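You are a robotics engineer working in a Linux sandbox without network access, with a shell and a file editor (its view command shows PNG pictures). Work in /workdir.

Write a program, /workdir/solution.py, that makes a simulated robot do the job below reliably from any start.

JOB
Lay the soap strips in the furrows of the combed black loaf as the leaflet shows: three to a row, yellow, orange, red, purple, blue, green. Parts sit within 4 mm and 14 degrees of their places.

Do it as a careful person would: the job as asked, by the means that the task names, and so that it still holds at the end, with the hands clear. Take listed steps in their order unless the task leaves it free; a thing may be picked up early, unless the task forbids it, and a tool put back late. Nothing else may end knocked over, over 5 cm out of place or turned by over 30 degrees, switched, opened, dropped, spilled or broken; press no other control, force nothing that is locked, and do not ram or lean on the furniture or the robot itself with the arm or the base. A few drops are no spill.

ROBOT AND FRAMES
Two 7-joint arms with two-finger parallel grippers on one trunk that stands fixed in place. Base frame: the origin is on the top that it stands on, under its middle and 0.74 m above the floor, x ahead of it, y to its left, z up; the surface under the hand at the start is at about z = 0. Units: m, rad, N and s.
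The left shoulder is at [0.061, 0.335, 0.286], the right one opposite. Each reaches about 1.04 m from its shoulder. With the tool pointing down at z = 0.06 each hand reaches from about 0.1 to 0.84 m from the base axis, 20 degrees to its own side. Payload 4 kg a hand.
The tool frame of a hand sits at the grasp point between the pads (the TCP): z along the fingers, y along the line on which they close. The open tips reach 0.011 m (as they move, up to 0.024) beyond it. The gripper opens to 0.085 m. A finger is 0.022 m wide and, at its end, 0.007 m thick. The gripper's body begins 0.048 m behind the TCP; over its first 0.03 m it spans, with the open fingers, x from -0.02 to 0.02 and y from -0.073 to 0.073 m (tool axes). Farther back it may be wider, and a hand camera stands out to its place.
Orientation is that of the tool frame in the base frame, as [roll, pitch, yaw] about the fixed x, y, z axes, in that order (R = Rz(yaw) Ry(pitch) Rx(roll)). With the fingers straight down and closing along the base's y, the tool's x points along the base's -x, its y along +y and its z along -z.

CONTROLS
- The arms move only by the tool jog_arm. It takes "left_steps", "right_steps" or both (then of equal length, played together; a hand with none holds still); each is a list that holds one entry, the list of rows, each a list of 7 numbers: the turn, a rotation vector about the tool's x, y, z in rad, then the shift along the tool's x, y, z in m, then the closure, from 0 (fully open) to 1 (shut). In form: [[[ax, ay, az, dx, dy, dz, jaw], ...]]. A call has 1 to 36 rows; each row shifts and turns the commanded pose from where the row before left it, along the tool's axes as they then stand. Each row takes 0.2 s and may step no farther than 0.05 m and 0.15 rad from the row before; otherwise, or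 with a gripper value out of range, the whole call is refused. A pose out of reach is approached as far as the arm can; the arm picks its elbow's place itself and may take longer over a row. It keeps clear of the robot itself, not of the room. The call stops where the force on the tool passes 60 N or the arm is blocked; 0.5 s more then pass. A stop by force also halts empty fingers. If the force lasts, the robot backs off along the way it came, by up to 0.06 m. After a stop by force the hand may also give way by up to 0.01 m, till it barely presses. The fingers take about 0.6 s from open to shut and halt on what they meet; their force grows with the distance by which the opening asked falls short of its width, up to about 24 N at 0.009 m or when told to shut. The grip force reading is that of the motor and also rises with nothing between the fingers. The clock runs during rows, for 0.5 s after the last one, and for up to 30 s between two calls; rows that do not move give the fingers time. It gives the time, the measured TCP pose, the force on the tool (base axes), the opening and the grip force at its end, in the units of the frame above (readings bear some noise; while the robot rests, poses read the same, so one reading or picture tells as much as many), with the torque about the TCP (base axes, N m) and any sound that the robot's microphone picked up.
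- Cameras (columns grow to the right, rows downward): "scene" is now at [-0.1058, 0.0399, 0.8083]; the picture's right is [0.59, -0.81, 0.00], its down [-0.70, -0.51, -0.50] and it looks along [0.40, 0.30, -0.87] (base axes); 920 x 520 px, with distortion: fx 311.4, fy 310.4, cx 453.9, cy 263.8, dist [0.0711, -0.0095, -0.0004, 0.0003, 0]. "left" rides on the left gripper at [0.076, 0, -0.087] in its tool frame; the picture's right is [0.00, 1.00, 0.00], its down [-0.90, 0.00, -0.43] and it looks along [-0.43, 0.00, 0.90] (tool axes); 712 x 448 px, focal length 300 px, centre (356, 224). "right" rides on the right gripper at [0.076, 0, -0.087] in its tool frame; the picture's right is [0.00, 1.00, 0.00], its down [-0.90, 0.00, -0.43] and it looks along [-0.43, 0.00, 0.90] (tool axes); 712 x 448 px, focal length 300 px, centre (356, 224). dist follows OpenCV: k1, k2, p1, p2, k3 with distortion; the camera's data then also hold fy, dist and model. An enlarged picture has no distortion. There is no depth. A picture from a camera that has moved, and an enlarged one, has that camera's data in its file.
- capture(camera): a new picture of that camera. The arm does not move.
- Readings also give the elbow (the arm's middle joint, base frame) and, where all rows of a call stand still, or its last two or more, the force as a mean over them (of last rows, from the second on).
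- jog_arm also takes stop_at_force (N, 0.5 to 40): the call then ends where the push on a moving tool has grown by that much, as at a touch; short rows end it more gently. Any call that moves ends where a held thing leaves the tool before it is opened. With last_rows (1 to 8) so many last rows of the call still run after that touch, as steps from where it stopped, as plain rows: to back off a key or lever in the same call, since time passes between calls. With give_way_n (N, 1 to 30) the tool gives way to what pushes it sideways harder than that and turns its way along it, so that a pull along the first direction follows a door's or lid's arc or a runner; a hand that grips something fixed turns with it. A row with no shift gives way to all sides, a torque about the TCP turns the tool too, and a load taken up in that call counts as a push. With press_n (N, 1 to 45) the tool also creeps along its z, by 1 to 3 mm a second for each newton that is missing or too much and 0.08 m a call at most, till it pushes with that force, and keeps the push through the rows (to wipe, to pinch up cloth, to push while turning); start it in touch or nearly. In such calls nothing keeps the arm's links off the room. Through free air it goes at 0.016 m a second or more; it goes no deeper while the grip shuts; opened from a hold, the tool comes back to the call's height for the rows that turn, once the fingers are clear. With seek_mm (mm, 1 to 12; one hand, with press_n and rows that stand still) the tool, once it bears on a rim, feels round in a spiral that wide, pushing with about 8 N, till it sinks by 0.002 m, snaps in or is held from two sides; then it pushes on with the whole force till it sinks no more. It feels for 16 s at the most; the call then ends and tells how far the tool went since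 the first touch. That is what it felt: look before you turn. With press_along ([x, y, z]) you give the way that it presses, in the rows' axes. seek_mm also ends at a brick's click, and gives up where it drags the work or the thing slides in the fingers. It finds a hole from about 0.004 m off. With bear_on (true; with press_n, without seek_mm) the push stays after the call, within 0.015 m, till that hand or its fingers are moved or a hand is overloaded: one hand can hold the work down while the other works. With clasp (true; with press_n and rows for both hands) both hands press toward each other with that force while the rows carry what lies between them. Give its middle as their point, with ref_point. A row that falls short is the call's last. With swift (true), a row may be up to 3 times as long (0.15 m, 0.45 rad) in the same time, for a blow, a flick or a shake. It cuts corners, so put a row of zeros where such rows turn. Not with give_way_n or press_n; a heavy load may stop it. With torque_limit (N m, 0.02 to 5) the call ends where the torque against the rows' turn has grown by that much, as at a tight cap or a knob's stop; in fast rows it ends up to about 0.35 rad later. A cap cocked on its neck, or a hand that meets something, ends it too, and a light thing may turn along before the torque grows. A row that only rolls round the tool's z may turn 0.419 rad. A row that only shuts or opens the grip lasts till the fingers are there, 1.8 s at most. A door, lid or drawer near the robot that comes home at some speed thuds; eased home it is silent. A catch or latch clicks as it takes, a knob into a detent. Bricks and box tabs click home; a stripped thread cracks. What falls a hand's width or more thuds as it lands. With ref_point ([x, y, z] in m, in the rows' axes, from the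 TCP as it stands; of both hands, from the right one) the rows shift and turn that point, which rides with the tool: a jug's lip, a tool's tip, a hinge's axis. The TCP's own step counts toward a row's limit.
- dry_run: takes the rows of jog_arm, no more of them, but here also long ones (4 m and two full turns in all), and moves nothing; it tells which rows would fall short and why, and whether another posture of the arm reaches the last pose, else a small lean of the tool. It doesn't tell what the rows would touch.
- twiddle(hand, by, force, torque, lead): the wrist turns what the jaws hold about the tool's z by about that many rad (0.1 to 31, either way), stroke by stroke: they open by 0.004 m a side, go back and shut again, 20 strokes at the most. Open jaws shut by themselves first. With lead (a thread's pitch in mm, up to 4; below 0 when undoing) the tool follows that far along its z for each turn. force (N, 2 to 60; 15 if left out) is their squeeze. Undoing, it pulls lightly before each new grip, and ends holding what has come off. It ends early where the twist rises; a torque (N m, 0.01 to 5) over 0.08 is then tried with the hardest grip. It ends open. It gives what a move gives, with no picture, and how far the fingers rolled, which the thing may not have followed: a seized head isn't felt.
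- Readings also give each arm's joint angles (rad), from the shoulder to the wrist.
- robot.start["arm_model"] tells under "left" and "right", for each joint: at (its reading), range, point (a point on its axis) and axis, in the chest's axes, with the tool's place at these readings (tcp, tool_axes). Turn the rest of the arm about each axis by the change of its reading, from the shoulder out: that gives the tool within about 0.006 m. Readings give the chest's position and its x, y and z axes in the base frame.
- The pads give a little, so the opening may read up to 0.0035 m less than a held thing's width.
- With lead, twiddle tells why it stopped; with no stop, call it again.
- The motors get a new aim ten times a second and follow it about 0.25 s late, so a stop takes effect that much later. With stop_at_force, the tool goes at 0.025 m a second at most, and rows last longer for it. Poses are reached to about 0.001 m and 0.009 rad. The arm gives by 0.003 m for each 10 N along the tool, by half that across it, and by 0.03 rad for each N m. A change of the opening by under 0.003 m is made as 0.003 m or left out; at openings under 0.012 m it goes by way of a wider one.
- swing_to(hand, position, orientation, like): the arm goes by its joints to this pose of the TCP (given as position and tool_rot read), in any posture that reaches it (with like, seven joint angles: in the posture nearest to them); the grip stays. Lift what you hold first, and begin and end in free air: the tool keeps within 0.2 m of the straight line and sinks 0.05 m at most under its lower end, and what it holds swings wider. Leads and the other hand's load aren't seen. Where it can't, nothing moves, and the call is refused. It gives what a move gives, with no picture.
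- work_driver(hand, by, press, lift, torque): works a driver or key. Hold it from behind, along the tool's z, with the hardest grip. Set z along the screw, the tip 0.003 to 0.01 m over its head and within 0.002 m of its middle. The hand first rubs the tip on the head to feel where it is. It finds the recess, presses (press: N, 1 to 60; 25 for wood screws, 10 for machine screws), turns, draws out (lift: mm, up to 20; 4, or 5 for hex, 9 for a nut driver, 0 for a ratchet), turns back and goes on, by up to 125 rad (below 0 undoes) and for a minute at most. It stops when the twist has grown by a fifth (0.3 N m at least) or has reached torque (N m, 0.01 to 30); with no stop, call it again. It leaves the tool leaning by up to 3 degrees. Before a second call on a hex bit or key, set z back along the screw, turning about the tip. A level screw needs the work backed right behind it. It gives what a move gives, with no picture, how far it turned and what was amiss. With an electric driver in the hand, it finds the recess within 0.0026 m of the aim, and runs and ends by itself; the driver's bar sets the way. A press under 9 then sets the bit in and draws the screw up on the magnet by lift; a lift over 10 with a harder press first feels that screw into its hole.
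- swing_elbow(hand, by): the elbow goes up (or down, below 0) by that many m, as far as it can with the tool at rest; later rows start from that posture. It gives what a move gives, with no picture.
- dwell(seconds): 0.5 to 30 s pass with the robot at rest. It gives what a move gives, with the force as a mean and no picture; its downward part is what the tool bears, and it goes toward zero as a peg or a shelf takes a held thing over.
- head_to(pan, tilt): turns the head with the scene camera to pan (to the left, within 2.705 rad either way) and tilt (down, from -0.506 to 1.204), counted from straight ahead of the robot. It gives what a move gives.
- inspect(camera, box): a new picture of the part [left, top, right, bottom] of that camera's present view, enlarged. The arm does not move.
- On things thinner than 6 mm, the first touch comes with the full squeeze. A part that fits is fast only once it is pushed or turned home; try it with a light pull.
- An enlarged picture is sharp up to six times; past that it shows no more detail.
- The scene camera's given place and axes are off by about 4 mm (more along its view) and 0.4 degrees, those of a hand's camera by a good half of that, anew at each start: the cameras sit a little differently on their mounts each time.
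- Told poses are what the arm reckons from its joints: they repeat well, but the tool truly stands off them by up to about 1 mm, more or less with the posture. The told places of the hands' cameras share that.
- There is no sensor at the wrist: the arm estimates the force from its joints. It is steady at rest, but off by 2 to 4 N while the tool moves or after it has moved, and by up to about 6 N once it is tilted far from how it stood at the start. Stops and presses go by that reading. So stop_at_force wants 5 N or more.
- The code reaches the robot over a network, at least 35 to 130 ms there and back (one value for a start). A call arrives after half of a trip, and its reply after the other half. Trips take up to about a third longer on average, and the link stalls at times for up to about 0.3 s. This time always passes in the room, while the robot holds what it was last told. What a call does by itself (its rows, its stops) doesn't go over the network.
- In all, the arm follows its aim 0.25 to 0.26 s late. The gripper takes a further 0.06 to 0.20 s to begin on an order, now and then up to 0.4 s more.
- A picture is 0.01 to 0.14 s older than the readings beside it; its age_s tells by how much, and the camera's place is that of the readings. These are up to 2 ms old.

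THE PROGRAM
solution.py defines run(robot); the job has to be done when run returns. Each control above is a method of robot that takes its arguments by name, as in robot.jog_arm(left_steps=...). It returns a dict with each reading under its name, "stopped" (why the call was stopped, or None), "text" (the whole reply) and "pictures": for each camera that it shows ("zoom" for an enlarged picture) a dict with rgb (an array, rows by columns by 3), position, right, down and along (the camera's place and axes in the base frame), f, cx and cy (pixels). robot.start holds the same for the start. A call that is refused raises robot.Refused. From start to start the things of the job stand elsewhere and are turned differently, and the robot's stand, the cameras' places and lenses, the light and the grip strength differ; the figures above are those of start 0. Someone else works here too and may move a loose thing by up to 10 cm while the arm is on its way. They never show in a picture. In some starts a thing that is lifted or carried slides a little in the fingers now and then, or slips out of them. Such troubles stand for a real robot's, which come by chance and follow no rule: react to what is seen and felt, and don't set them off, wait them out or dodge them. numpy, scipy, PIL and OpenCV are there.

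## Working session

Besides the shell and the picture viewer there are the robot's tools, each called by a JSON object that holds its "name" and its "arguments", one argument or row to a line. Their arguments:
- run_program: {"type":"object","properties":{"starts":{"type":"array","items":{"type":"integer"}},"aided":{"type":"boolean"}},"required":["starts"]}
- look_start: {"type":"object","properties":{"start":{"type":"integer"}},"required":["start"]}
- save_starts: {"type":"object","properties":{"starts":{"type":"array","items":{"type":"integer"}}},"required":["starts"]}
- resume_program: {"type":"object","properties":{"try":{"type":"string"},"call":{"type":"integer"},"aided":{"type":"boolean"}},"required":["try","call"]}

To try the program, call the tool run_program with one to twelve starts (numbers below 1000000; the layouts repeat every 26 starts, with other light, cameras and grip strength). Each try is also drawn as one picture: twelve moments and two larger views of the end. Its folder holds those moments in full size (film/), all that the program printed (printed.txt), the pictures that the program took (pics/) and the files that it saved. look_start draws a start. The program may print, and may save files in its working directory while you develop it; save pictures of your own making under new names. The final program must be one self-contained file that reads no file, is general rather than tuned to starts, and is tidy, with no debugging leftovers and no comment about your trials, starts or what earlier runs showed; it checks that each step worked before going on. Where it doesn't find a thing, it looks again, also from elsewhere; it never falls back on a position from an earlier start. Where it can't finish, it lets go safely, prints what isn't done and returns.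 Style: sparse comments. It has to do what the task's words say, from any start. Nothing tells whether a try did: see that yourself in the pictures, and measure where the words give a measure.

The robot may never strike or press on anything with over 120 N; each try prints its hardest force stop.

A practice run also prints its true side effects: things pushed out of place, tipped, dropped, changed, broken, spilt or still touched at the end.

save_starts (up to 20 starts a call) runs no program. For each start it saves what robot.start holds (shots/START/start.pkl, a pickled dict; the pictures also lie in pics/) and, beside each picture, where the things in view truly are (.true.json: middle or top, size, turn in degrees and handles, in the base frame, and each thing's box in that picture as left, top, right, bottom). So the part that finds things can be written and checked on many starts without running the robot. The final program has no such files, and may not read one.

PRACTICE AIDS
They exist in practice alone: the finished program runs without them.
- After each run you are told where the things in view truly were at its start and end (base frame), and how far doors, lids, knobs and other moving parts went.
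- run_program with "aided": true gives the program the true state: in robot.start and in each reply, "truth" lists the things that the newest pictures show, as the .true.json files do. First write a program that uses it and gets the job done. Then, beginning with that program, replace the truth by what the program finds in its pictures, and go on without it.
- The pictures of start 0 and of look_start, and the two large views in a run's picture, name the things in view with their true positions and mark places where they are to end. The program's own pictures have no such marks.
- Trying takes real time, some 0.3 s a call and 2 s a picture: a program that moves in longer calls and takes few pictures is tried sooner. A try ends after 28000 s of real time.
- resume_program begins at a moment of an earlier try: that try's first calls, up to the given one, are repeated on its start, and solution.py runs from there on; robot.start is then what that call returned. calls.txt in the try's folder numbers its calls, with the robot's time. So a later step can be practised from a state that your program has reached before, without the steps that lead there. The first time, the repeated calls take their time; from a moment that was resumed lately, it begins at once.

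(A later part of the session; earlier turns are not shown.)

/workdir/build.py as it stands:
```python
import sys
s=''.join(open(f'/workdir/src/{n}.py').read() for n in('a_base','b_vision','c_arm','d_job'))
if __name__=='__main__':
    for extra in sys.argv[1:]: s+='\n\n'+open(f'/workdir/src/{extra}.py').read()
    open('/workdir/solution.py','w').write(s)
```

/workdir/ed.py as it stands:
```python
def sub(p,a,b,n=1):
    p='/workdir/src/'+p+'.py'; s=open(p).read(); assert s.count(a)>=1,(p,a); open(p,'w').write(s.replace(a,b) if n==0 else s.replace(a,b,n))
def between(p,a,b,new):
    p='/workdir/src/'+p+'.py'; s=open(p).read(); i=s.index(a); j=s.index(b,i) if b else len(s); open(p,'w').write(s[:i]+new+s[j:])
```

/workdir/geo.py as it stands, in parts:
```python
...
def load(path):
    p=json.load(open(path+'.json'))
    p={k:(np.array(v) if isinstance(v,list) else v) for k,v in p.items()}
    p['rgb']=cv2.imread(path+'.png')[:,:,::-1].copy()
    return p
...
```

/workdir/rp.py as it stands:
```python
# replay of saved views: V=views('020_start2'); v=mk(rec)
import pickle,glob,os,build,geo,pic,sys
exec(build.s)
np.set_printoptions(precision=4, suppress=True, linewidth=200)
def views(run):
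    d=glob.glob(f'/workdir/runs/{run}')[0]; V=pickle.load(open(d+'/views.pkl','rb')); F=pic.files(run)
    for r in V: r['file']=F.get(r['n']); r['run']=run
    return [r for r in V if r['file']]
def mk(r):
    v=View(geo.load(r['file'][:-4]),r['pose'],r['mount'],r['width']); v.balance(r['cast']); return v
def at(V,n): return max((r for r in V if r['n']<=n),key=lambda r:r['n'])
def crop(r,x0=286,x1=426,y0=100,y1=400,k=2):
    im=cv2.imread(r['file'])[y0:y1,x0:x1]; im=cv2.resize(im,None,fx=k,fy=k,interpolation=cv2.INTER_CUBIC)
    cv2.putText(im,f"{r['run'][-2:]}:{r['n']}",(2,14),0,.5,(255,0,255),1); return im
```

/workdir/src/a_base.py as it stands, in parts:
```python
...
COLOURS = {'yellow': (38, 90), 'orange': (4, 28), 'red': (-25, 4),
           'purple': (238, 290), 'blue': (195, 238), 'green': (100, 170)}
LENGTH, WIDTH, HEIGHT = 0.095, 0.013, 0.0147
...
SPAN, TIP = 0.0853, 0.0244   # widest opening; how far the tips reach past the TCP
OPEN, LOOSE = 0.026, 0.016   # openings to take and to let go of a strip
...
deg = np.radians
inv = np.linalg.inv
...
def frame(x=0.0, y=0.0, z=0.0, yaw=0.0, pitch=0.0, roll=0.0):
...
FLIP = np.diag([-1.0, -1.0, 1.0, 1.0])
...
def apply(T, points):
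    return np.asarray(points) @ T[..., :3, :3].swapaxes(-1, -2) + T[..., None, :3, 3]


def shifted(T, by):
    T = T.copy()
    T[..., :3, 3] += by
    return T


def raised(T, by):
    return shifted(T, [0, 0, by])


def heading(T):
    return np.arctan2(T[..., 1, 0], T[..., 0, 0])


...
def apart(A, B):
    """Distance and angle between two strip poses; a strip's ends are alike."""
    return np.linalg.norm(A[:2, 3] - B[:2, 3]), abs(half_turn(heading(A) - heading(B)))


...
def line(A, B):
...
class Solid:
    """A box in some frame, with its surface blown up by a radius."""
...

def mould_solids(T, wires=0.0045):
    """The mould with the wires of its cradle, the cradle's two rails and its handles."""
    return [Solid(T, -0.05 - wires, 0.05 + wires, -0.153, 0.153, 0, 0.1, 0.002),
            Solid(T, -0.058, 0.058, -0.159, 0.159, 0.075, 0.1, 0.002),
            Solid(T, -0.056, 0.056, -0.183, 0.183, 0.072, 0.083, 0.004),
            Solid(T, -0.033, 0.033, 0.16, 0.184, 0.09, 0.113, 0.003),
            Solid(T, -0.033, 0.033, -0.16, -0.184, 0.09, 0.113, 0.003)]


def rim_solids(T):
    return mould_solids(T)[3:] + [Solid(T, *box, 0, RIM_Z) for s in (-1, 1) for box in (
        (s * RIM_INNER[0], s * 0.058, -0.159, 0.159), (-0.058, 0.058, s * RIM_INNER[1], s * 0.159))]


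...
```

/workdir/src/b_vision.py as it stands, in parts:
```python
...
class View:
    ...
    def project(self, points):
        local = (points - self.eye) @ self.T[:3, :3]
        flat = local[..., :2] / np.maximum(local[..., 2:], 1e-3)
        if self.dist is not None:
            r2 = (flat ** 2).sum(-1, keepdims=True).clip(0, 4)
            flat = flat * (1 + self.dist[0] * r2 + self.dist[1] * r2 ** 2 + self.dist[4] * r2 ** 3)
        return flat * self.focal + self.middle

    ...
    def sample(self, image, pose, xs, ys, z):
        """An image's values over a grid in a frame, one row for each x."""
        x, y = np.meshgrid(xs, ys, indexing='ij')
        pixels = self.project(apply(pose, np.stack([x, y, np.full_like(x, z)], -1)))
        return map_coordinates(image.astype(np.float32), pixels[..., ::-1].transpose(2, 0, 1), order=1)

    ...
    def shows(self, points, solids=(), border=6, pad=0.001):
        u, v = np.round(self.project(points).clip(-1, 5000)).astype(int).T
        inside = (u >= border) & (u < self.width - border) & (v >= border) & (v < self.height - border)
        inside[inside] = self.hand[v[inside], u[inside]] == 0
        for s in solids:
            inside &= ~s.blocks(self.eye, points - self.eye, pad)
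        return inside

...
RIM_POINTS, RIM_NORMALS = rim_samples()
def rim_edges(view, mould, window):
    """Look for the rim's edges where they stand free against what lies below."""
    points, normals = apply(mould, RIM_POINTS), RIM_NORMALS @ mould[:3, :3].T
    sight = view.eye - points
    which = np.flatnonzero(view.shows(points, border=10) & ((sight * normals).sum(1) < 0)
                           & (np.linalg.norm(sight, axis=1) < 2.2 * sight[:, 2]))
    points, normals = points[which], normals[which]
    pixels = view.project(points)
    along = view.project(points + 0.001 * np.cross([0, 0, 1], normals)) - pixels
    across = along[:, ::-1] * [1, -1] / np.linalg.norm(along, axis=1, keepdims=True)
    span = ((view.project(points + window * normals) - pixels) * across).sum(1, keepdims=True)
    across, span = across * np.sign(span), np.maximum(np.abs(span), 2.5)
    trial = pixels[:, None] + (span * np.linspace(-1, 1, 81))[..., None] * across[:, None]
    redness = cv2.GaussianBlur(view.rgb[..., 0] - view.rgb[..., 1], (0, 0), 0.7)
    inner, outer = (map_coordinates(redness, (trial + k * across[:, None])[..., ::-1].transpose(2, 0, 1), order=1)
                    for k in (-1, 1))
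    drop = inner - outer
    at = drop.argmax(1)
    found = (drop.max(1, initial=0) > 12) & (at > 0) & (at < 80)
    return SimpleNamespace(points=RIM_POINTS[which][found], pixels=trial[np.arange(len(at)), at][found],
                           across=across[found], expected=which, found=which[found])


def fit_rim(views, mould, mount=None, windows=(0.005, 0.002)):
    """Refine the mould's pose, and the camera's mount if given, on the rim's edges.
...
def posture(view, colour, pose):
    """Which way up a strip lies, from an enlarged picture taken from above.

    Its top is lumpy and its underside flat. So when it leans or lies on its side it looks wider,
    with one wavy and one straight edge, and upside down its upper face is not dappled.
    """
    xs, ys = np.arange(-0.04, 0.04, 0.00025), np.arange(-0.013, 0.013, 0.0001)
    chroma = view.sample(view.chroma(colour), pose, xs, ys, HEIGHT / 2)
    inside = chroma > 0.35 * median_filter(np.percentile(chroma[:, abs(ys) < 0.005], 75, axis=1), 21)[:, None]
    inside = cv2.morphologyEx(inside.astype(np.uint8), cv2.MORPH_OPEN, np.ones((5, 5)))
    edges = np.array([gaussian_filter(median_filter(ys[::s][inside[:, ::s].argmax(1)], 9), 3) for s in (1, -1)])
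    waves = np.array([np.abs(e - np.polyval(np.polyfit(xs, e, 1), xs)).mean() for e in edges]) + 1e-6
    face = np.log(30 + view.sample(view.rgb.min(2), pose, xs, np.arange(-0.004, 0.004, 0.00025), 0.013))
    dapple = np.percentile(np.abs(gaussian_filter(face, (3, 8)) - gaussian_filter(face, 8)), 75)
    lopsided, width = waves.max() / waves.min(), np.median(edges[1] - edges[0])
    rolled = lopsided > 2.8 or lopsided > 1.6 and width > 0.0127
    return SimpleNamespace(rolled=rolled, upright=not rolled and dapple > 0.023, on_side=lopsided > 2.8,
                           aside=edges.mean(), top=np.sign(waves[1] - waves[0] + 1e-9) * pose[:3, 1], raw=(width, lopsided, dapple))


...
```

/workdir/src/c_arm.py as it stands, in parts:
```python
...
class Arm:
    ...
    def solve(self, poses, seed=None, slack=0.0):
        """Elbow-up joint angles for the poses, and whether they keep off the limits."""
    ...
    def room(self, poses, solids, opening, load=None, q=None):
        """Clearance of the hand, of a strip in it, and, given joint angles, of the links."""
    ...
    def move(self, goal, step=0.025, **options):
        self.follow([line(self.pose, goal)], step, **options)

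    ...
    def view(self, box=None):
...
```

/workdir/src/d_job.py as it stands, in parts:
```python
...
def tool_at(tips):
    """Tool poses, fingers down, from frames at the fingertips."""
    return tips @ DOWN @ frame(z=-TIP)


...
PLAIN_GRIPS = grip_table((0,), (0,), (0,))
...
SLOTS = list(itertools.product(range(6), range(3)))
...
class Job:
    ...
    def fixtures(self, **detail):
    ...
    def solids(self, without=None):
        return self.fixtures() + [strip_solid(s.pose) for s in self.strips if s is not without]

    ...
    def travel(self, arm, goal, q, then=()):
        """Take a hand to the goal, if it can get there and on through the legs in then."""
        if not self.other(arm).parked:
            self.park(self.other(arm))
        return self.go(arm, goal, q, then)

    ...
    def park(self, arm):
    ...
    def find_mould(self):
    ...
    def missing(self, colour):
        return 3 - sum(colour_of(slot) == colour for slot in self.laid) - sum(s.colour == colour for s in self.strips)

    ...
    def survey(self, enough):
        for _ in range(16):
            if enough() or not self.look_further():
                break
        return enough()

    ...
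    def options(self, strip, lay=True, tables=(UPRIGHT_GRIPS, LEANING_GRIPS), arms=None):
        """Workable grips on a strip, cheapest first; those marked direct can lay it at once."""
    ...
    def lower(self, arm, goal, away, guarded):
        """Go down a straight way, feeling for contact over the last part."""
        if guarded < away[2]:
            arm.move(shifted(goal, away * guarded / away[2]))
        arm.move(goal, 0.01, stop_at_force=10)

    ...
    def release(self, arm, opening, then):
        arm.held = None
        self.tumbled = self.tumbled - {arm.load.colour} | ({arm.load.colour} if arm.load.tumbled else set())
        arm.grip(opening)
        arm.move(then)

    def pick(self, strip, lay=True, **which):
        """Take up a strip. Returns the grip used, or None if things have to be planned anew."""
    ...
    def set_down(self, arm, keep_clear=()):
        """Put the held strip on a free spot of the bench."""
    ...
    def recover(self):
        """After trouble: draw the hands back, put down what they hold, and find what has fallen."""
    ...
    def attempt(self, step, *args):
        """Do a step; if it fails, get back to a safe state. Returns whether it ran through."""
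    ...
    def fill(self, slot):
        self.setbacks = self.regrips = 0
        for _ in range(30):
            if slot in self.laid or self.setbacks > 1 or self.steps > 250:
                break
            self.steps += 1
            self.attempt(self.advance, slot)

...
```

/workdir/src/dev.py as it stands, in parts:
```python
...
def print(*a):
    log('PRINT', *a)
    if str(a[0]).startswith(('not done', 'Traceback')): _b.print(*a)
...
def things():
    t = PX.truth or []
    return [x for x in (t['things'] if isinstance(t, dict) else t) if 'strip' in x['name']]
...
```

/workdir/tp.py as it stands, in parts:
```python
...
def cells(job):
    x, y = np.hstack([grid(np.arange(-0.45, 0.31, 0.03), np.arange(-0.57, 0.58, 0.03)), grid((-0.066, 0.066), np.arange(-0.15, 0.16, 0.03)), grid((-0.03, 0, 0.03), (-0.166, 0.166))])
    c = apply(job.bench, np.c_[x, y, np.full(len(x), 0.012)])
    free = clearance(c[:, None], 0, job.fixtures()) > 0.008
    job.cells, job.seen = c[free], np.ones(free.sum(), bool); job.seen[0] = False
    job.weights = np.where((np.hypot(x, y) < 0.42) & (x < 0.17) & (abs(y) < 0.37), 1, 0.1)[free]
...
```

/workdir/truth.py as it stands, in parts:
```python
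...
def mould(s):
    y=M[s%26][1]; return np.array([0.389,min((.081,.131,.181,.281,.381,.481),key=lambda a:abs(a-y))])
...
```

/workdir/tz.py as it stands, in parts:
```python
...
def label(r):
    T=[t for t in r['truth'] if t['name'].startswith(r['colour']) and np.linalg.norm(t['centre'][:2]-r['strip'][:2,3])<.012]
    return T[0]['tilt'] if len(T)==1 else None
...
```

View /workdir/t.png

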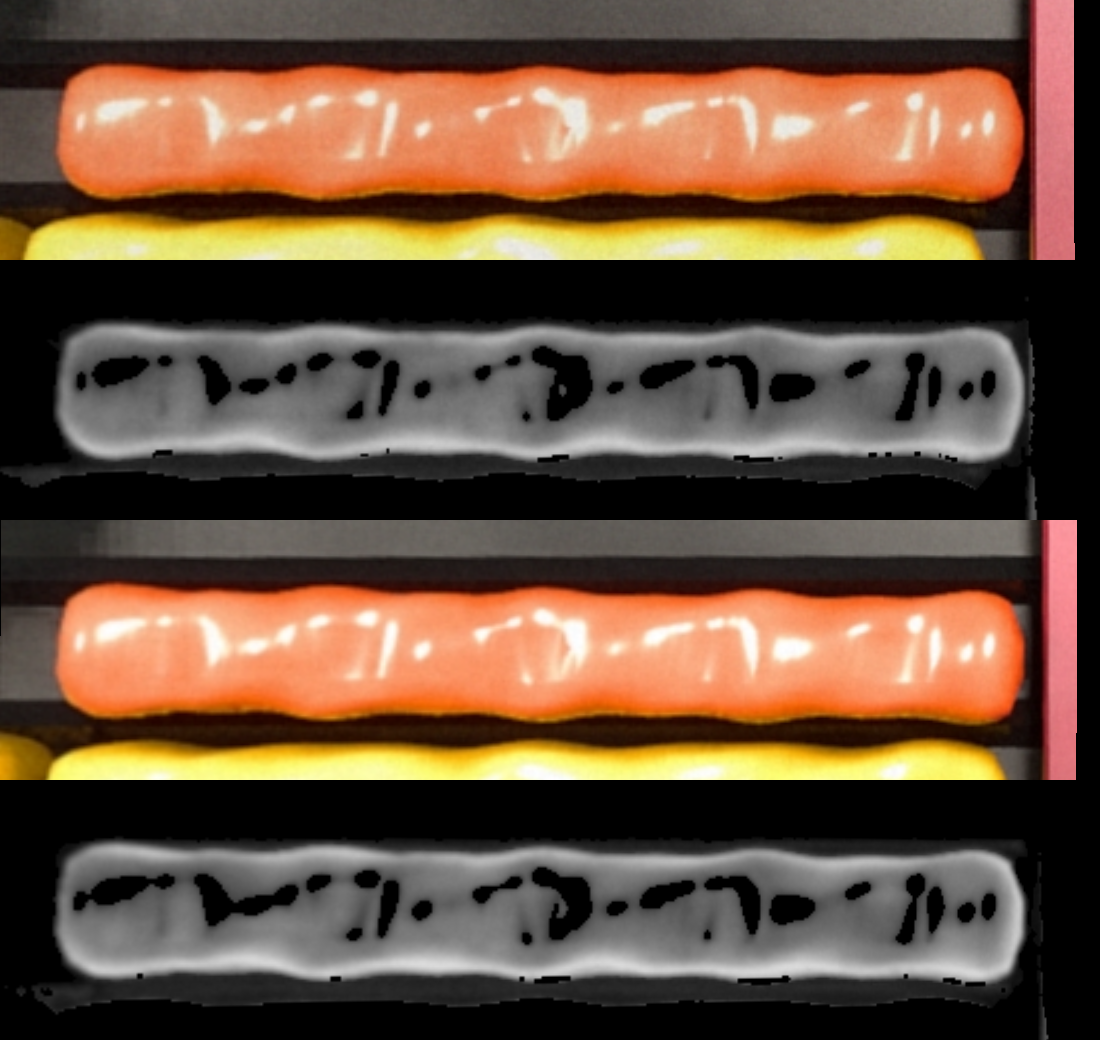

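```bash
cd /workdir && cat > tz3.py <<'E'
from rp import *
import collections,tz,os
if not os.path.exists('post2.pkl'):
    D=pickle.load(open('post.pkl','rb'))
    for d in sorted(glob.glob('runs/030_start*')+glob.glob('runs/029_start*')):
        try: V=views(d[5:])
        except Exception: continue
        for r in V:
            if r.get('kind')=='posture':
                r['state']=tz.label(r)
                if r['state'] is not None: D.append(r)
    out=[]
    xs, ys = np.arange(-0.04, 0.04, 0.00025), np.arange(-0.013, 0.013, 0.0001)
    for r in D:
        v=mk(r); out.append((r.get('run'),r['n'],r['colour'],r['state'],r['strip'][2,3]>.05,v.sample(v.chroma(r['colour']),r['strip'],xs,ys,HEIGHT/2).astype(np.float16)))
    pickle.dump(out,open('post2.pkl','wb'))
D=pickle.load(open('post2.pkl','rb'))
xs, ys = np.arange(-0.04, 0.04, 0.00025), np.arange(-0.013, 0.013, 0.0001)
def feat(chroma,k,p,w):
    chroma=chroma.astype(np.float32)
    inside = chroma > k * median_filter(np.percentile(chroma[:, abs(ys) < w], p, axis=1), 21)[:, None]
    inside = cv2.morphologyEx(inside.astype(np.uint8), cv2.MORPH_OPEN, np.ones((5, 5)))
    edges = np.array([gaussian_filter(median_filter(ys[::s][inside[:, ::s].argmax(1)], 9), 3) for s in (1, -1)])
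    waves = np.array([np.abs(e - np.polyval(np.polyfit(xs, e, 1), xs)).mean() for e in edges]) + 1e-6
    return waves.max() / waves.min(), np.median(edges[1] - edges[0])*1000
S=np.array([d[3] for d in D]); L=np.array([d[4] for d in D]); up=(S<12)|(S>168); lean=(S>25)&(S<80); side=(S>=80)&(S<150)
print(len(D),'up',up.sum(),(up&L).sum(),'lean',lean.sum(),'side',side.sum(),(side&L).sum())
for k,p,w in [(.35,75,.005),(.35,95,.007),(.3,100,.007),(.35,100,.007),(.42,95,.007),(.5,90,.007)]:
    F=np.array([feat(d[5],k,p,w) for d in D]); lo,wd=F.T
    rolled=(lo>2.8)|(lo>1.6)&(wd>12.7)
    print(k,p,w,'FP',(rolled&up).sum(),'miss lean',(~rolled&lean).sum(),'miss side',(~rolled&side).sum(),'| up lo',np.percentile(lo[up],[50,99,100]).round(2),'w',np.percentile(wd[up],[1,50,99,100]).round(1),'| lean',np.percentile(lo[lean],[0,10,50]).round(2),np.percentile(wd[lean],[0,10,50]).round(1),'| side',np.percentile(lo[side],[0,10,50]).round(2),np.percentile(wd[side],[0,10,50]).round(1))
    print('   FP',[(D[i][0],D[i][1],D[i][2],F[i].round(1)) for i in np.flatnonzero(rolled&up)][:8])
E
python tz3.py | sed 's/array//g'
```

```text
662 up 368 281 lean 110 side 179 98
0.35 75 0.005 FP 9 miss lean 3 miss side 1 | up lo [  1.07   3.24 189.  ] w [11.1 12.  13.  15.9] | lean [1.23 3.75 5.61] [13.1 13.6 14.7] | side [ 1.13  6.15 10.99] [13.  13.2 13.5]
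   FP [('028_start24', 216, 'blue', ([189. ,  15.9])), ('030_start20', 206, 'orange', ([ 1.7, 13. ])), ('030_start20', 217, 'orange', ([ 1.6, 12.9])), ('030_start39', 201, 'orange', ([ 3. , 12.9])), ('030_start39', 212, 'orange', ([ 3.2, 13.3])), ('030_start39', 229, 'orange', ([ 3.3, 13.2])), ('030_start39', 246, 'orange', ([ 3.8, 13. ])), ('030_start39', 263, 'orange', ([ 4.1, 12.9]))]
0.35 95 0.007 FP 1 miss lean 3 miss side 1 | up lo [  1.07   1.66 192.38] w [11.1 11.9 12.5 15.9] | lean [1.08 3.8  5.54] [13.1 13.6 14.6] | side [ 1.29  6.49 11.54] [12.9 13.2 13.5]
   FP [('028_start24', 216, 'blue', ([192.4,  15.9]))]
0.3 100 0.007 FP 1 miss lean 1 miss side 1 | up lo [  1.07   1.62 183.47] w [11.2 12.1 12.6 15.9] | lean [1.17 3.74 5.65] [13.2 13.6 14.8] | side [ 1.16  6.81 10.91] [13.  13.3 13.6]
   FP [('028_start24', 216, 'blue', ([183.5,  15.9]))]
0.35 100 0.007 FP 1 miss lean 3 miss side 1 | up lo [  1.07   1.7  192.23] w [11.1 11.9 12.5 15.9] | lean [1.08 3.8  5.56] [13.1 13.6 14.6] | side [ 1.29  6.73 11.39] [12.9 13.2 13.5]
   FP [('028_start24', 216, 'blue', ([192.2,  15.9]))]
0.42 95 0.007 FP 1 miss lean 1 miss side 3 | up lo [1.07 1.68 2.67] w [11.  11.8 12.4 15.9] | lean [1.36 3.83 5.38] [12.9 13.4 14.3] | side [ 1.18  6.2  11.61] [12.7 13.  13.3]
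   FP [('028_start24', 216, 'blue', ([ 1.8, 15.9]))]
0.5 90 0.007 FP 2 miss lean 0 miss side 3 | up lo [1.08 1.68 3.49] w [10.8 11.5 12.3 15.8] | lean [2.67 3.73 5.39] [12.5 12.8 13.9] | side [ 1.01  4.39 10.74] [12.5 12.8 13.1]
   FP [('023_start8', 431, 'purple', ([ 3.5, 11.1])), ('028_start24', 216, 'blue', ([ 3.4, 15.8]))]
```

```bash
cd /workdir && python - <<'E'
from ed import *
sub('b_vision','inside = chroma > 0.35 * median_filter(np.percentile(chroma[:, abs(ys) < 0.005], 75, axis=1), 21)[:, None]','inside = chroma > 0.3 * median_filter(chroma[:, abs(ys) < 0.007].max(1), 21)[:, None]')
sub('b_vision','width > 0.0127','width > 0.0128')
E
python build.py; grep -c refind runs/030_start*/log.txt | grep -v ":0"; cat > t15.py <<'E'
from rp import *
V=views('030_start17'); ims=[]
for n in (339,660):
    r=at(V,n); v=mk(r)
    m,_,ex,ag=fit_rim([v],r['mould'],windows=(.004,.002)); print(r['n'],r['side'],ex,ag,(inv(r['mould'])@m)[:2,3],apply(inv(r['mould']),[v.eye]))
    e=rim_edges(v,m,.002); im=cv2.imread(r['file'])
    for p in v.project(apply(m,RIM_POINTS[e.expected])): cv2.circle(im,tuple(np.round(p).astype(int)),1,(255,255,0),-1)
    for p in e.pixels: cv2.circle(im,tuple(np.round(p).astype(int)),1,(0,255,0),-1)
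    ims.append(im)
cv2.imwrite('t.png',np.hstack(ims))
E
python t15.py
```

```text
runs/030_start17/log.txt:5
339 left [ 8. 27.] [1.     0.1481] [0.0028 0.0013] [[0.0177 0.2895 0.1959]]
660 left [ 8. 27.] [1.     0.1481] [0.0001 0.0017] [[0.0154 0.2897 0.1957]]
```

View /workdir/t.png

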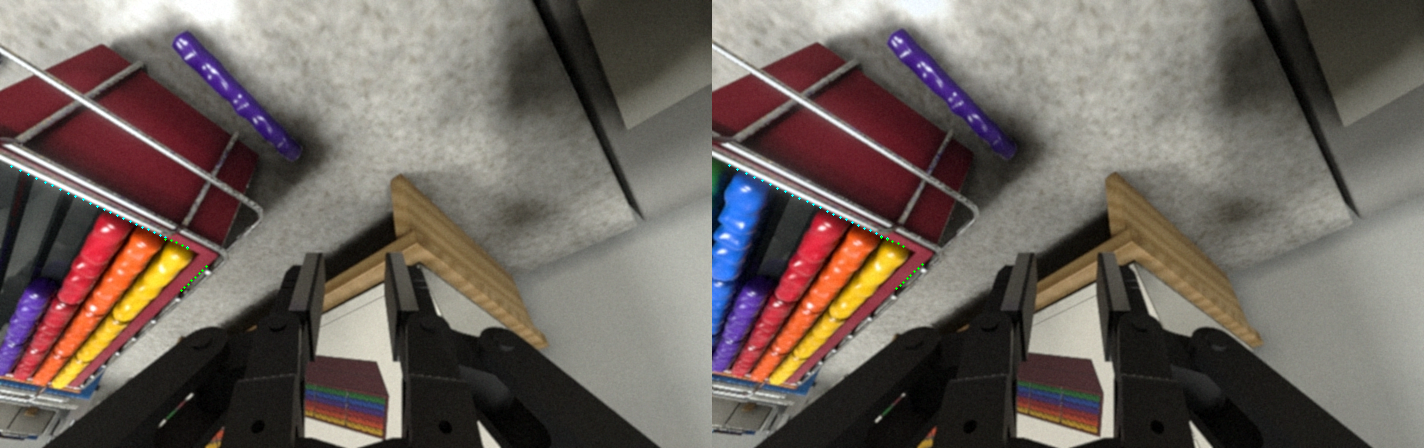

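```bash
cd /workdir && python - <<'E'
from ed import *
sub('a_base','''def mould_solids(T, wires=0.0045):
    """The mould with the wires of its cradle, the cradle's two rails and its handles."""
    return [Solid(T, -0.05 - wires, 0.05 + wires, -0.153, 0.153, 0, 0.1, 0.002),''','''def handle_solids(T):
    return [Solid(T, -0.033, 0.033, s * 0.16, s * 0.184, 0.09, 0.113, 0.003) for s in (-1, 1)]


def mould_solids(T, wires=0.0045):
    """The mould with the upright wires, the two rails and the handles of its cradle."""
    return [Solid(T, -0.05 - wires, 0.05 + wires, -0.152 - wires, 0.152 + wires, 0, 0.1, 0.002),''')
sub('a_base','''0.083, 0.004),
            Solid(T, -0.033, 0.033, 0.16, 0.184, 0.09, 0.113, 0.003),
            Solid(T, -0.033, 0.033, -0.16, -0.184, 0.09, 0.113, 0.003)]''','''0.083, 0.004)] + handle_solids(T)''')
sub('a_base','mould_solids(T)[3:]','handle_solids(T)')
sub('b_vision','view.shows(points, border=10)','view.shows(points, handle_solids(mould), 10)')
sub('d_job','(-0.166, 0.166)','(-0.169, 0.169)')
E
sed -i 's/0.166/0.169/g' tp.py; python build.py; python t15.py; cat > src/x_fault.py <<'E'
# fault injection: put strips in awkward places first, then do the job for their colours
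CAP = 1500
_work = Job.work
def work(self):
    self.find_mould(); self.survey(lambda: all(self.missing(c) <= 0 for c in COLOURS))
    rng = np.random.default_rng(int(abs(self.placers[0].mount[0]) * 1e7))
    places = [(-0.064, -0.06, 90), (-0.064, 0.04, 90), (0.02, 0.181, 171), (0.0, -0.172, 0), (-0.07, 0.0, 95), (0.01, 0.188, 0), (-0.01, -0.18, 8), (-0.074, -0.092, 90), (0.02, -0.185, 15), (-0.066, 0.12, 88)]
    def truth(colour, at):
        T = [t for t in things() if t['name'].startswith(colour)]
        t = min(T, key=lambda t: np.linalg.norm(t['centre'][:2] - at[:2, 3]), default=None)
        return t and (apply(inv(self.mould), [t['centre']])[0], t['yaw'], t.get('tilt'))
    def plant(u, v, a):
        goal = self.mould @ frame(u, v, 0, deg(a))
        out = self.mould[:3, 0] * -1 if abs(v) < .15 else self.mould[:3, 1] * np.sign(v)
        for s in list(self.strips):
            if s in self.strips and min(apart(s.pose, shifted(goal, d * out))[0] for d in (0, .04, .08)) < .085:
                for _ in range(3):
                    o = s in self.strips and self.pick(s, lay=False)
                    if o: self.set_down(o.arm, [Solid(goal, -.08, .08, -.13, .13, 0, .02)]); break
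        start = shifted(goal, .07 * out)
        for _ in range(4):
            strip = min((s for s in self.strips if s.colour != 'green' and not s.tumbled), key=lambda s: next((o.cost for o in self.options(s, tables=[PLAIN_GRIPS], arms=self.placers[:1])), 99) + rng.random())
            o = self.pick(strip, lay=False, tables=[PLAIN_GRIPS], arms=self.placers[:1])
            if o: break
        arm = o.arm
        for turn in (np.eye(4), FLIP):
            g = raised(start @ turn @ inv(arm.held), .001); (q,), (ok,) = arm.solve(raised(g, .1)[None])
            if ok and arm.room(g[None], self.solids(), OPEN)[0] > .003 and self.travel(arm, raised(g, .1), q): break
        else:
            log('PLANT no way'); return self.set_down(arm)
        self.lower(arm, g, np.array([0, 0, .1]), .03); self.release(arm, OPEN, raised(g, .1))
        # push it in from the side with a leaning hand
        yaw = heading(goal) + np.pi / 2
        if np.cos(yaw) * out[0] + np.sin(yaw) * out[1] < 0: yaw += np.pi
        for lean, flip in ((42, 0), (42, np.pi), (32, 0), (32, np.pi)):
            end = tool_at(frame(*goal[:2, 3], .009, yaw) @ frame(.0065 + .007, pitch=deg(lean)) @ frame(yaw=flip))
            t0 = shifted(end, .08 * out); hover = t0 @ frame(z=-.12)
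            (q,), (ok,) = arm.solve(hover[None]); arm.opening = 0.0
            if ok and arm.solve(end[None], q)[1][0] and arm.room(line(t0, end), self.fixtures(), 0.0).min() > .001 and self.travel(arm, hover, q):
                with suppress(Trouble): self.stroke(arm, t0, -.08 * out, .12, 7)
                break
        else: log('PLANT no push')
        arm.move(raised(arm.pose, .05)); arm.view()
        log('PLANTED', strip.colour, (u, v, a), truth(strip.colour, goal))
        self.park(arm); self.falls.append((strip.colour, goal))
        return strip.colour, goal
    for k in rng.permutation(len(places))[:4]:
        try: r = plant(*places[k])
        except Trouble as t: log('PLANT trouble', t); self.recover(); continue
        if not r: continue
        colour, goal = r; t0 = PX.clock
        self.attempt(self.find_fallen); self.unsure = False
        for n in range(10):
            mine = [s for s in self.strips if s.colour == colour and apart(s.pose, goal)[0] < .03]
            stuck = [s for s in self.strips if s.colour == colour and not any(self.options(s))]
            if self.missing(colour) > 0: self.attempt(self.survey, lambda: self.missing(colour) <= 0)
            elif stuck: self.attempt(self.drag, stuck[0])
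            else: break
        log('FREED' if n < 9 else 'NOTFREED', places[k], n, round(PX.clock - t0))
    for slot in SLOTS[:9]: self.fill(slot)
Job.work = work
_stroke = Job.stroke
def stroke(self, arm, touch, move, back, force=35):
    tip = (touch @ frame(z=TIP))[:3, 3]
    def near_(p): 
        t = min(things(), key=lambda t: np.linalg.norm(t['centre'] - p), default=None)
        return t and (t['name'][:6], apply(inv(self.mould), [t['centre']])[0], t['yaw'], t.get('tilt'))
    log('STROKE', 'tip', apply(inv(self.mould), [tip])[0], 'lean', np.degrees(np.arcsin(-touch[:2, 2])).round(), 'move', move[:2], force, near_(tip))
    _stroke(self, arm, touch, move, back, force); arm.view(); log('  STROKED', near_(tip + move))
Job.stroke = stroke
E
python build.py dev x_fault
```

```text
339 left [8. 0.] [1. 0.] [0.0029 0.    ] [[0.0177 0.2895 0.1959]]
660 left [8. 0.] [1. 0.] [ 0.0001 -0.    ] [[0.0154 0.2897 0.1957]]
```

{"name": "run_program", "arguments": {
  "starts": [1,17,18,19,25,2],
  "aided": true
}}

```text
start 1: the program ran to its end; ended at 686 s after 484 calls; force stops 0; side effects: none; picture: runs/032_start1/film.png
truly, at the start (base frame, m): yellow soap strip middle [0.247, 0.063, 0.007], turned 4.0 degrees; yellow soap strip middle [0.166, 0.355, 0.007], turned 175.0 degrees; yellow soap strip middle [0.31, 0.358, 0.007], turned 69.0 degrees; orange soap strip middle [0.134, -0.043, 0.007], turned -82.0 degrees; orange soap strip middle [0.245, -0.072, 0.007], turned -8.0 degrees; orange soap strip middle [0.38, -0.15, 0.007], turned -5.0 degrees; red soap strip middle [0.144, -0.173, 0.007], turned 29.0 degrees; red soap strip middle [0.157, 0.091, 0.007], turned -86.0 degrees; red soap strip middle [0.242, -0.016, 0.007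], turned 2.0 degrees; purple soap strip middle [0.261, 0.28, 0.007], turned -85.0 degrees; purple soap strip middle [0.441, 0.318, 0.007], turned 158.0 degrees; purple soap strip middle [0.236, 0.026, 0.007], turned 0.0 degrees; blue soap strip middle [0.261, 0.181, 0.007], turned -12.0 degrees; blue soap strip middle [0.254, -0.152, 0.007], turned -7.0 degrees; blue soap strip middle [0.462, -0.207, 0.007], turned 149.0 degrees; green soap strip middle [0.205, -0.241, 0.007], turned -18.0 degrees
truly, at the end (base frame, m): yellow soap strip middle [0.426, -0.017, 0.099], turned -91.0 degrees; yellow soap strip middle [0.427, 0.179, 0.099], turned -90.0 degrees; yellow soap strip middle [0.426, 0.081, 0.099], turned 90.0 degrees; orange soap strip middle [0.412, 0.18, 0.099], turned -90.0 degrees; orange soap strip middle [0.412, 0.081, 0.099], turned -90.0 degrees; orange soap strip middle [0.411, -0.017, 0.099], turned 90.0 degrees; red soap strip middle [0.396, 0.081, 0.099], turned -90.0 degrees; red soap strip middle [0.397, -0.017, 0.099], turned -90.0 degrees; red soap strip middle [0.397, 0.179, 0.099], turned 90.0 degrees; purple soap strip middle [0.058, 0.139, 0.007], turned -60.0 degrees; purple soap strip middle [0.441, 0.318, 0.007], turned 158.0 degrees; purple soap strip middle [0.332, -0.112, 0.007], turned 97.0 degrees; blue soap strip middle [0.51, -0.22, 0.007], turned 0.0 degrees; blue soap strip middle [0.254, -0.152, 0.007], turned -7.0 degrees; blue soap strip middle [0.39, -0.189, 0.007], turned 180.0 degrees; green soap strip middle [0.205, -0.241, 0.007], turned -18.0 degrees
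not done: purple strip 1 is not in its furrow
not done: purple strip 2 is not in its furrow
not done: purple strip 3 is not in its furrow
not done: blue strip 1 is not in its furrow
not done: blue strip 2 is not in its furrow
not done: blue strip 3 is not in its furrow
not done: green strip 1 is not in its furrow
not done: green strip 2 is not in its furrow
not done: green strip 3 is not in its furrow

start 17: the program ran to its end; ended at 511 s after 404 calls; force stops 0; side effects: none; picture: runs/032_start17/film.png
truly, at the start (base frame, m): yellow soap strip middle [0.218, 0.046, 0.007], turned 16.0 degrees; yellow soap strip middle [0.274, 0.368, 0.007], turned -179.0 degrees; yellow soap strip middle [0.157, 0.227, 0.007], turned 69.0 degrees; orange soap strip middle [0.257, 0.23, 0.007], turned -3.0 degrees; orange soap strip middle [0.139, 0.04, 0.007], turned 83.0 degrees; orange soap strip middle [0.243, -0.199, 0.007], turned -91.0 degrees; red soap strip middle [0.552, -0.229, 0.007], turned -84.0 degrees; red soap strip middle [0.118, 0.115, 0.007], turned -177.0 degrees; red soap strip middle [0.105, -0.11, 0.007], turned 72.0 degrees; purple soap strip middle [0.388, 0.312, 0.007], turned 171.0 degrees; purple soap strip middle [0.391, 0.387, 0.007], turned 153.0 degrees; purple soap strip middle [0.259, -0.022, 0.007], turned 9.0 degrees; blue soap strip middle [0.251, 0.161, 0.007], turned 22.0 degrees; blue soap strip middle [0.255, -0.099, 0.007], turned 14.0 degrees; blue soap strip middle [0.423, -0.213, 0.007], turned -44.0 degrees; green soap strip middle [0.175, -0.212, 0.007], turned -124.0 degrees
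truly, at the end (base frame, m): yellow soap strip middle [0.427, -0.016, 0.099], turned 90.0 degrees; yellow soap strip middle [0.426, 0.178, 0.099], turned 90.0 degrees; yellow soap strip middle [0.426, 0.082, 0.099], turned 90.0 degrees; orange soap strip middle [0.411, 0.082, 0.099], turned 90.0 degrees; orange soap strip middle [0.411, 0.178, 0.099], turned 90.0 degrees; orange soap strip middle [0.411, -0.018, 0.099], turned -90.0 degrees; red soap strip middle [0.396, 0.081, 0.099], turned -90.0 degrees; red soap strip middle [0.396, -0.019, 0.099], turned 90.0 degrees; red soap strip middle [0.397, 0.178, 0.099], turned 90.0 degrees; purple soap strip middle [0.388, 0.312, 0.007], turned 171.0 degrees; purple soap strip middle [0.15, -0.16, 0.007], turned 60.0 degrees; purple soap strip middle [0.259, -0.022, 0.007], turned 9.0 degrees; blue soap strip middle [0.255, 0.122, 0.007], turned 90.0 degrees; blue soap strip middle [0.255, -0.099, 0.007], turned 14.0 degrees; blue soap strip middle [0.45, -0.188, 0.007], turned -60.0 degrees; green soap strip middle [0.175, -0.212, 0.007], turned -124.0 degrees
not done: purple strip 1 is not in its furrow
not done: purple strip 2 is not in its furrow
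not done: purple strip 3 is not in its furrow
not done: blue strip 1 is not in its furrow
not done: blue strip 2 is not in its furrow
not done: blue strip 3 is not in its furrow
not done: green strip 1 is not in its furrow
not done: green strip 2 is not in its furrow
not done: green strip 3 is not in its furrow

start 18: the program ran to its end; ended at 647 s after 442 calls; force stops 0; side effects: none; picture: runs/032_start18/film.png
truly, at the start (base frame, m): yellow soap strip middle [0.258, 0.121, 0.007], turned -32.0 degrees; yellow soap strip middle [0.428, 0.395, 0.007], turned 1.0 degrees; orange soap strip middle [0.255, 0.34, 0.007], turned -8.0 degrees; orange soap strip middle [0.16, -0.064, 0.007], turned -2.0 degrees; orange soap strip middle [0.519, -0.111, 0.007], turned -95.0 degrees; red soap strip middle [0.325, -0.038, 0.007], turned -13.0 degrees; red soap strip middle [0.257, 0.232, 0.007], turned 175.0 degrees; red soap strip middle [0.153, -0.19, 0.007], turned -177.0 degrees; purple soap strip middle [0.258, 0.45, 0.007], turned 21.0 degrees; purple soap strip middle [0.492, 0.478, 0.007], turned -140.0 degrees; purple soap strip middle [0.146, 0.024, 0.007], turned 75.0 degrees; blue soap strip middle [0.105, 0.194, 0.007], turned -79.0 degrees; blue soap strip middle [0.375, -0.147, 0.007], turned -161.0 degrees; blue soap strip middle [0.367, -0.104, 0.007], turned 0.0 degrees; green soap strip middle [0.177, -0.113, 0.007], turned -168.0 degrees; green soap strip middle [0.272, 0.4, 0.007], turned -5.0 degrees
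truly, at the end (base frame, m): yellow soap strip middle [0.426, 0.083, 0.099], turned -90.0 degrees; yellow soap strip middle [0.426, 0.178, 0.099], turned 90.0 degrees; yellow soap strip middle [0.425, 0.277, 0.099], turned 90.0 degrees; orange soap strip middle [0.411, 0.084, 0.099], turned 90.0 degrees; orange soap strip middle [0.411, 0.18, 0.099], turned 90.0 degrees; orange soap strip middle [0.411, 0.278, 0.099], turned -90.0 degrees; red soap strip middle [0.396, 0.183, 0.099], turned -91.0 degrees; red soap strip middle [0.396, 0.278, 0.099], turned -90.0 degrees; red soap strip middle [0.396, 0.082, 0.099], turned -90.0 degrees; purple soap strip middle [0.258, 0.45, 0.007], turned 21.0 degrees; purple soap strip middle [0.492, 0.478, 0.007], turned -140.0 degrees; purple soap strip middle [0.146, 0.024, 0.007], turned 75.0 degrees; blue soap strip middle [0.105, 0.194, 0.007], turned -79.0 degrees; blue soap strip middle [0.538, -0.12, 0.007], turned -90.0 degrees; blue soap strip middle [0.418, 0.479, 0.007], turned -150.0 degrees; green soap strip middle [0.177, -0.113, 0.007], turned -168.0 degrees
not done: purple strip 1 is not in its furrow
not done: purple strip 2 is not in its furrow
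not done: purple strip 3 is not in its furrow
not done: blue strip 1 is not in its furrow
not done: blue strip 2 is not in its furrow
not done: blue strip 3 is not in its furrow
not done: green strip 1 is not in its furrow
not done: green strip 2 is not in its furrow
not done: green strip 3 is not in its furrow

start 19: the program ran to its end; ended at 629 s after 472 calls; force stops 0; side effects: none; picture: runs/032_start19/film.png
truly, at the start (base frame, m): yellow soap strip middle [0.12, 0.026, 0.007], turned 157.0 degrees; yellow soap strip middle [0.177, 0.376, 0.007], turned 3.0 degrees; yellow soap strip middle [0.267, 0.336, 0.007], turned 177.0 degrees; orange soap strip middle [0.273, 0.248, 0.007], turned 108.0 degrees; orange soap strip middle [0.245, 0.025, 0.007], turned -4.0 degrees; orange soap strip middle [0.484, -0.162, 0.007], turned 19.0 degrees; red soap strip middle [0.151, -0.072, 0.007], turned 168.0 degrees; red soap strip middle [0.23, 0.15, 0.007], turned -4.0 degrees; red soap strip middle [0.305, -0.129, 0.007], turned -4.0 degrees; purple soap strip middle [0.37, 0.39, 0.007], turned -176.0 degrees; purple soap strip middle [0.378, 0.312, 0.007], turned 13.0 degrees; purple soap strip middle [0.144, 0.153, 0.007], turned 108.0 degrees; blue soap strip middle [0.487, 0.304, 0.007], turned -94.0 degrees; blue soap strip middle [0.448, -0.239, 0.007], turned 6.0 degrees; blue soap strip middle [0.326, -0.218, 0.007], turned -165.0 degrees; green soap strip middle [0.17, -0.159, 0.007], turned -76.0 degrees
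truly, at the end (base frame, m): yellow soap strip middle [0.426, 0.079, 0.099], turned -89.0 degrees; yellow soap strip middle [0.426, 0.179, 0.099], turned 90.0 degrees; yellow soap strip middle [0.426, -0.017, 0.099], turned 90.0 degrees; orange soap strip middle [0.411, 0.081, 0.099], turned 90.0 degrees; orange soap strip middle [0.411, -0.017, 0.099], turned 90.0 degrees; orange soap strip middle [0.411, 0.178, 0.099], turned 91.0 degrees; red soap strip middle [0.396, 0.081, 0.099], turned 90.0 degrees; red soap strip middle [0.396, -0.019, 0.099], turned -90.0 degrees; red soap strip middle [0.396, 0.178, 0.099], turned 89.0 degrees; purple soap strip middle [0.238, -0.07, 0.007], turned 59.0 degrees; purple soap strip middle [0.059, 0.112, 0.007], turned -1.0 degrees; purple soap strip middle [0.144, 0.153, 0.007], turned 108.0 degrees; blue soap strip middle [0.209, -0.249, 0.007], turned -120.0 degrees; blue soap strip middle [0.448, -0.239, 0.007], turned 6.0 degrees; blue soap strip middle [0.448, 0.351, 0.007], turned -90.0 degrees; green soap strip middle [0.17, -0.159, 0.007], turned -76.0 degrees
not done: purple strip 1 is not in its furrow
not done: purple strip 2 is not in its furrow
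not done: purple strip 3 is not in its furrow
not done: blue strip 1 is not in its furrow
not done: blue strip 2 is not in its furrow
not done: blue strip 3 is not in its furrow
not done: green strip 1 is not in its furrow
not done: green strip 2 is not in its furrow
not done: green strip 3 is not in its furrow

start 25: the program ran to its end; ended at 718 s after 516 calls; force stops 0; side effects: none; picture: runs/032_start25/film.png
truly, at the start (base frame, m): yellow soap strip middle [0.246, 0.112, 0.007], turned -6.0 degrees; yellow soap strip middle [0.245, 0.424, 0.007], turned 155.0 degrees; yellow soap strip middle [0.423, 0.378, 0.007], turned -2.0 degrees; orange soap strip middle [0.247, 0.289, 0.007], turned 6.0 degrees; orange soap strip middle [0.283, -0.001, 0.007], turned -127.0 degrees; orange soap strip middle [0.403, -0.144, 0.007], turned 19.0 degrees; red soap strip middle [0.448, -0.089, 0.007], turned 8.0 degrees; red soap strip middle [0.129, 0.179, 0.007], turned 111.0 degrees; red soap strip middle [0.137, 0.034, 0.007], turned 23.0 degrees; purple soap strip middle [0.373, 0.411, 0.007], turned -1.0 degrees; purple soap strip middle [0.412, 0.447, 0.007], turned -5.0 degrees; purple soap strip middle [0.253, 0.072, 0.007], turned -1.0 degrees; blue soap strip middle [0.251, 0.209, 0.007], turned -21.0 degrees; blue soap strip middle [0.204, -0.067, 0.007], turned -108.0 degrees; blue soap strip middle [0.417, -0.191, 0.007], turned -176.0 degrees; green soap strip middle [0.104, -0.073, 0.007], turned -119.0 degrees
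truly, at the end (base frame, m): yellow soap strip middle [0.426, 0.033, 0.099], turned -90.0 degrees; yellow soap strip middle [0.426, 0.228, 0.099], turned -90.0 degrees; yellow soap strip middle [0.426, 0.131, 0.099], turned -90.0 degrees; orange soap strip middle [0.411, 0.129, 0.099], turned -90.0 degrees; orange soap strip middle [0.412, 0.033, 0.099], turned -90.0 degrees; orange soap strip middle [0.411, 0.229, 0.099], turned 90.0 degrees; red soap strip middle [0.397, 0.229, 0.099], turned 90.0 degrees; red soap strip middle [0.397, 0.129, 0.099], turned 90.0 degrees; red soap strip middle [0.396, 0.033, 0.099], turned 90.0 degrees; purple soap strip middle [0.373, 0.411, 0.007], turned -1.0 degrees; purple soap strip middle [0.412, 0.447, 0.007], turned -5.0 degrees; purple soap strip middle [0.33, -0.139, 0.007], turned 30.0 degrees; blue soap strip middle [0.269, 0.339, 0.007], turned 0.0 degrees; blue soap strip middle [0.204, -0.067, 0.007], turned -108.0 degrees; blue soap strip middle [0.539, -0.199, 0.007], turned -120.0 degrees; green soap strip middle [0.104, -0.073, 0.007], turned -119.0 degrees
not done: purple strip 1 is not in its furrow
not done: purple strip 2 is not in its furrow
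not done: purple strip 3 is not in its furrow
not done: blue strip 1 is not in its furrow
not done: blue strip 2 is not in its furrow
not done: blue strip 3 is not in its furrow
not done: green strip 1 is not in its furrow
not done: green strip 2 is not in its furrow
not done: green strip 3 is not in its furrow

start 2: the program ran to its end; ended at 646 s after 456 calls; force stops 0; side effects: none; picture: runs/032_start2/film.png
truly, at the start (base frame, m): yellow soap strip middle [0.238, 0.054, 0.007], turned 8.0 degrees; yellow soap strip middle [0.192, 0.386, 0.007], turned -157.0 degrees; yellow soap strip middle [0.38, 0.31, 0.007], turned -12.0 degrees; orange soap strip middle [0.264, 0.249, 0.007], turned 161.0 degrees; orange soap strip middle [0.124, 0.069, 0.007], turned -119.0 degrees; orange soap strip middle [0.387, -0.151, 0.007], turned 6.0 degrees; red soap strip middle [0.302, -0.225, 0.007], turned 104.0 degrees; red soap strip middle [0.258, 0.182, 0.007], turned 5.0 degrees; red soap strip middle [0.441, -0.256, 0.007], turned -173.0 degrees; purple soap strip middle [0.076, 0.237, 0.007], turned -155.0 degrees; purple soap strip middle [0.504, 0.344, 0.007], turned 4.0 degrees; purple soap strip middle [0.123, -0.045, 0.007], turned 108.0 degrees; blue soap strip middle [0.216, -0.076, 0.007], turned 12.0 degrees; blue soap strip middle [0.116, -0.18, 0.007], turned -103.0 degrees; blue soap strip middle [0.449, -0.2, 0.007], turned 20.0 degrees; green soap strip middle [0.206, -0.214, 0.007], turned -159.0 degrees
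truly, at the end (base frame, m): yellow soap strip middle [0.426, -0.017, 0.099], turned 89.0 degrees; yellow soap strip middle [0.426, 0.081, 0.099], turned 90.0 degrees; yellow soap strip middle [0.426, 0.18, 0.099], turned -90.0 degrees; orange soap strip middle [0.412, -0.017, 0.099], turned -90.0 degrees; orange soap strip middle [0.411, 0.18, 0.099], turned -90.0 degrees; orange soap strip middle [0.411, 0.081, 0.099], turned 90.0 degrees; red soap strip middle [0.396, 0.081, 0.099], turned -90.0 degrees; red soap strip middle [0.396, -0.016, 0.099], turned 90.0 degrees; red soap strip middle [0.396, 0.18, 0.099], turned -90.0 degrees; purple soap strip middle [0.076, 0.237, 0.007], turned -155.0 degrees; purple soap strip middle [0.504, 0.344, 0.007], turned 4.0 degrees; purple soap strip middle [0.123, -0.045, 0.007], turned 108.0 degrees; blue soap strip middle [0.216, -0.076, 0.007], turned 12.0 degrees; blue soap strip middle [0.116, -0.18, 0.007], turned -103.0 degrees; blue soap strip middle [0.168, -0.115, 0.007], turned 1.0 degrees; green soap strip middle [0.206, -0.214, 0.007], turned -159.0 degrees
not done: purple strip 1 is not in its furrow
not done: purple strip 2 is not in its furrow
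not done: purple strip 3 is not in its furrow
not done: blue strip 1 is not in its furrow
not done: blue strip 2 is not in its furrow
not done: blue strip 3 is not in its furrow
not done: green strip 1 is not in its furrow
not done: green strip 2 is not in its furrow
not done: green strip 3 is not in its furrow
```

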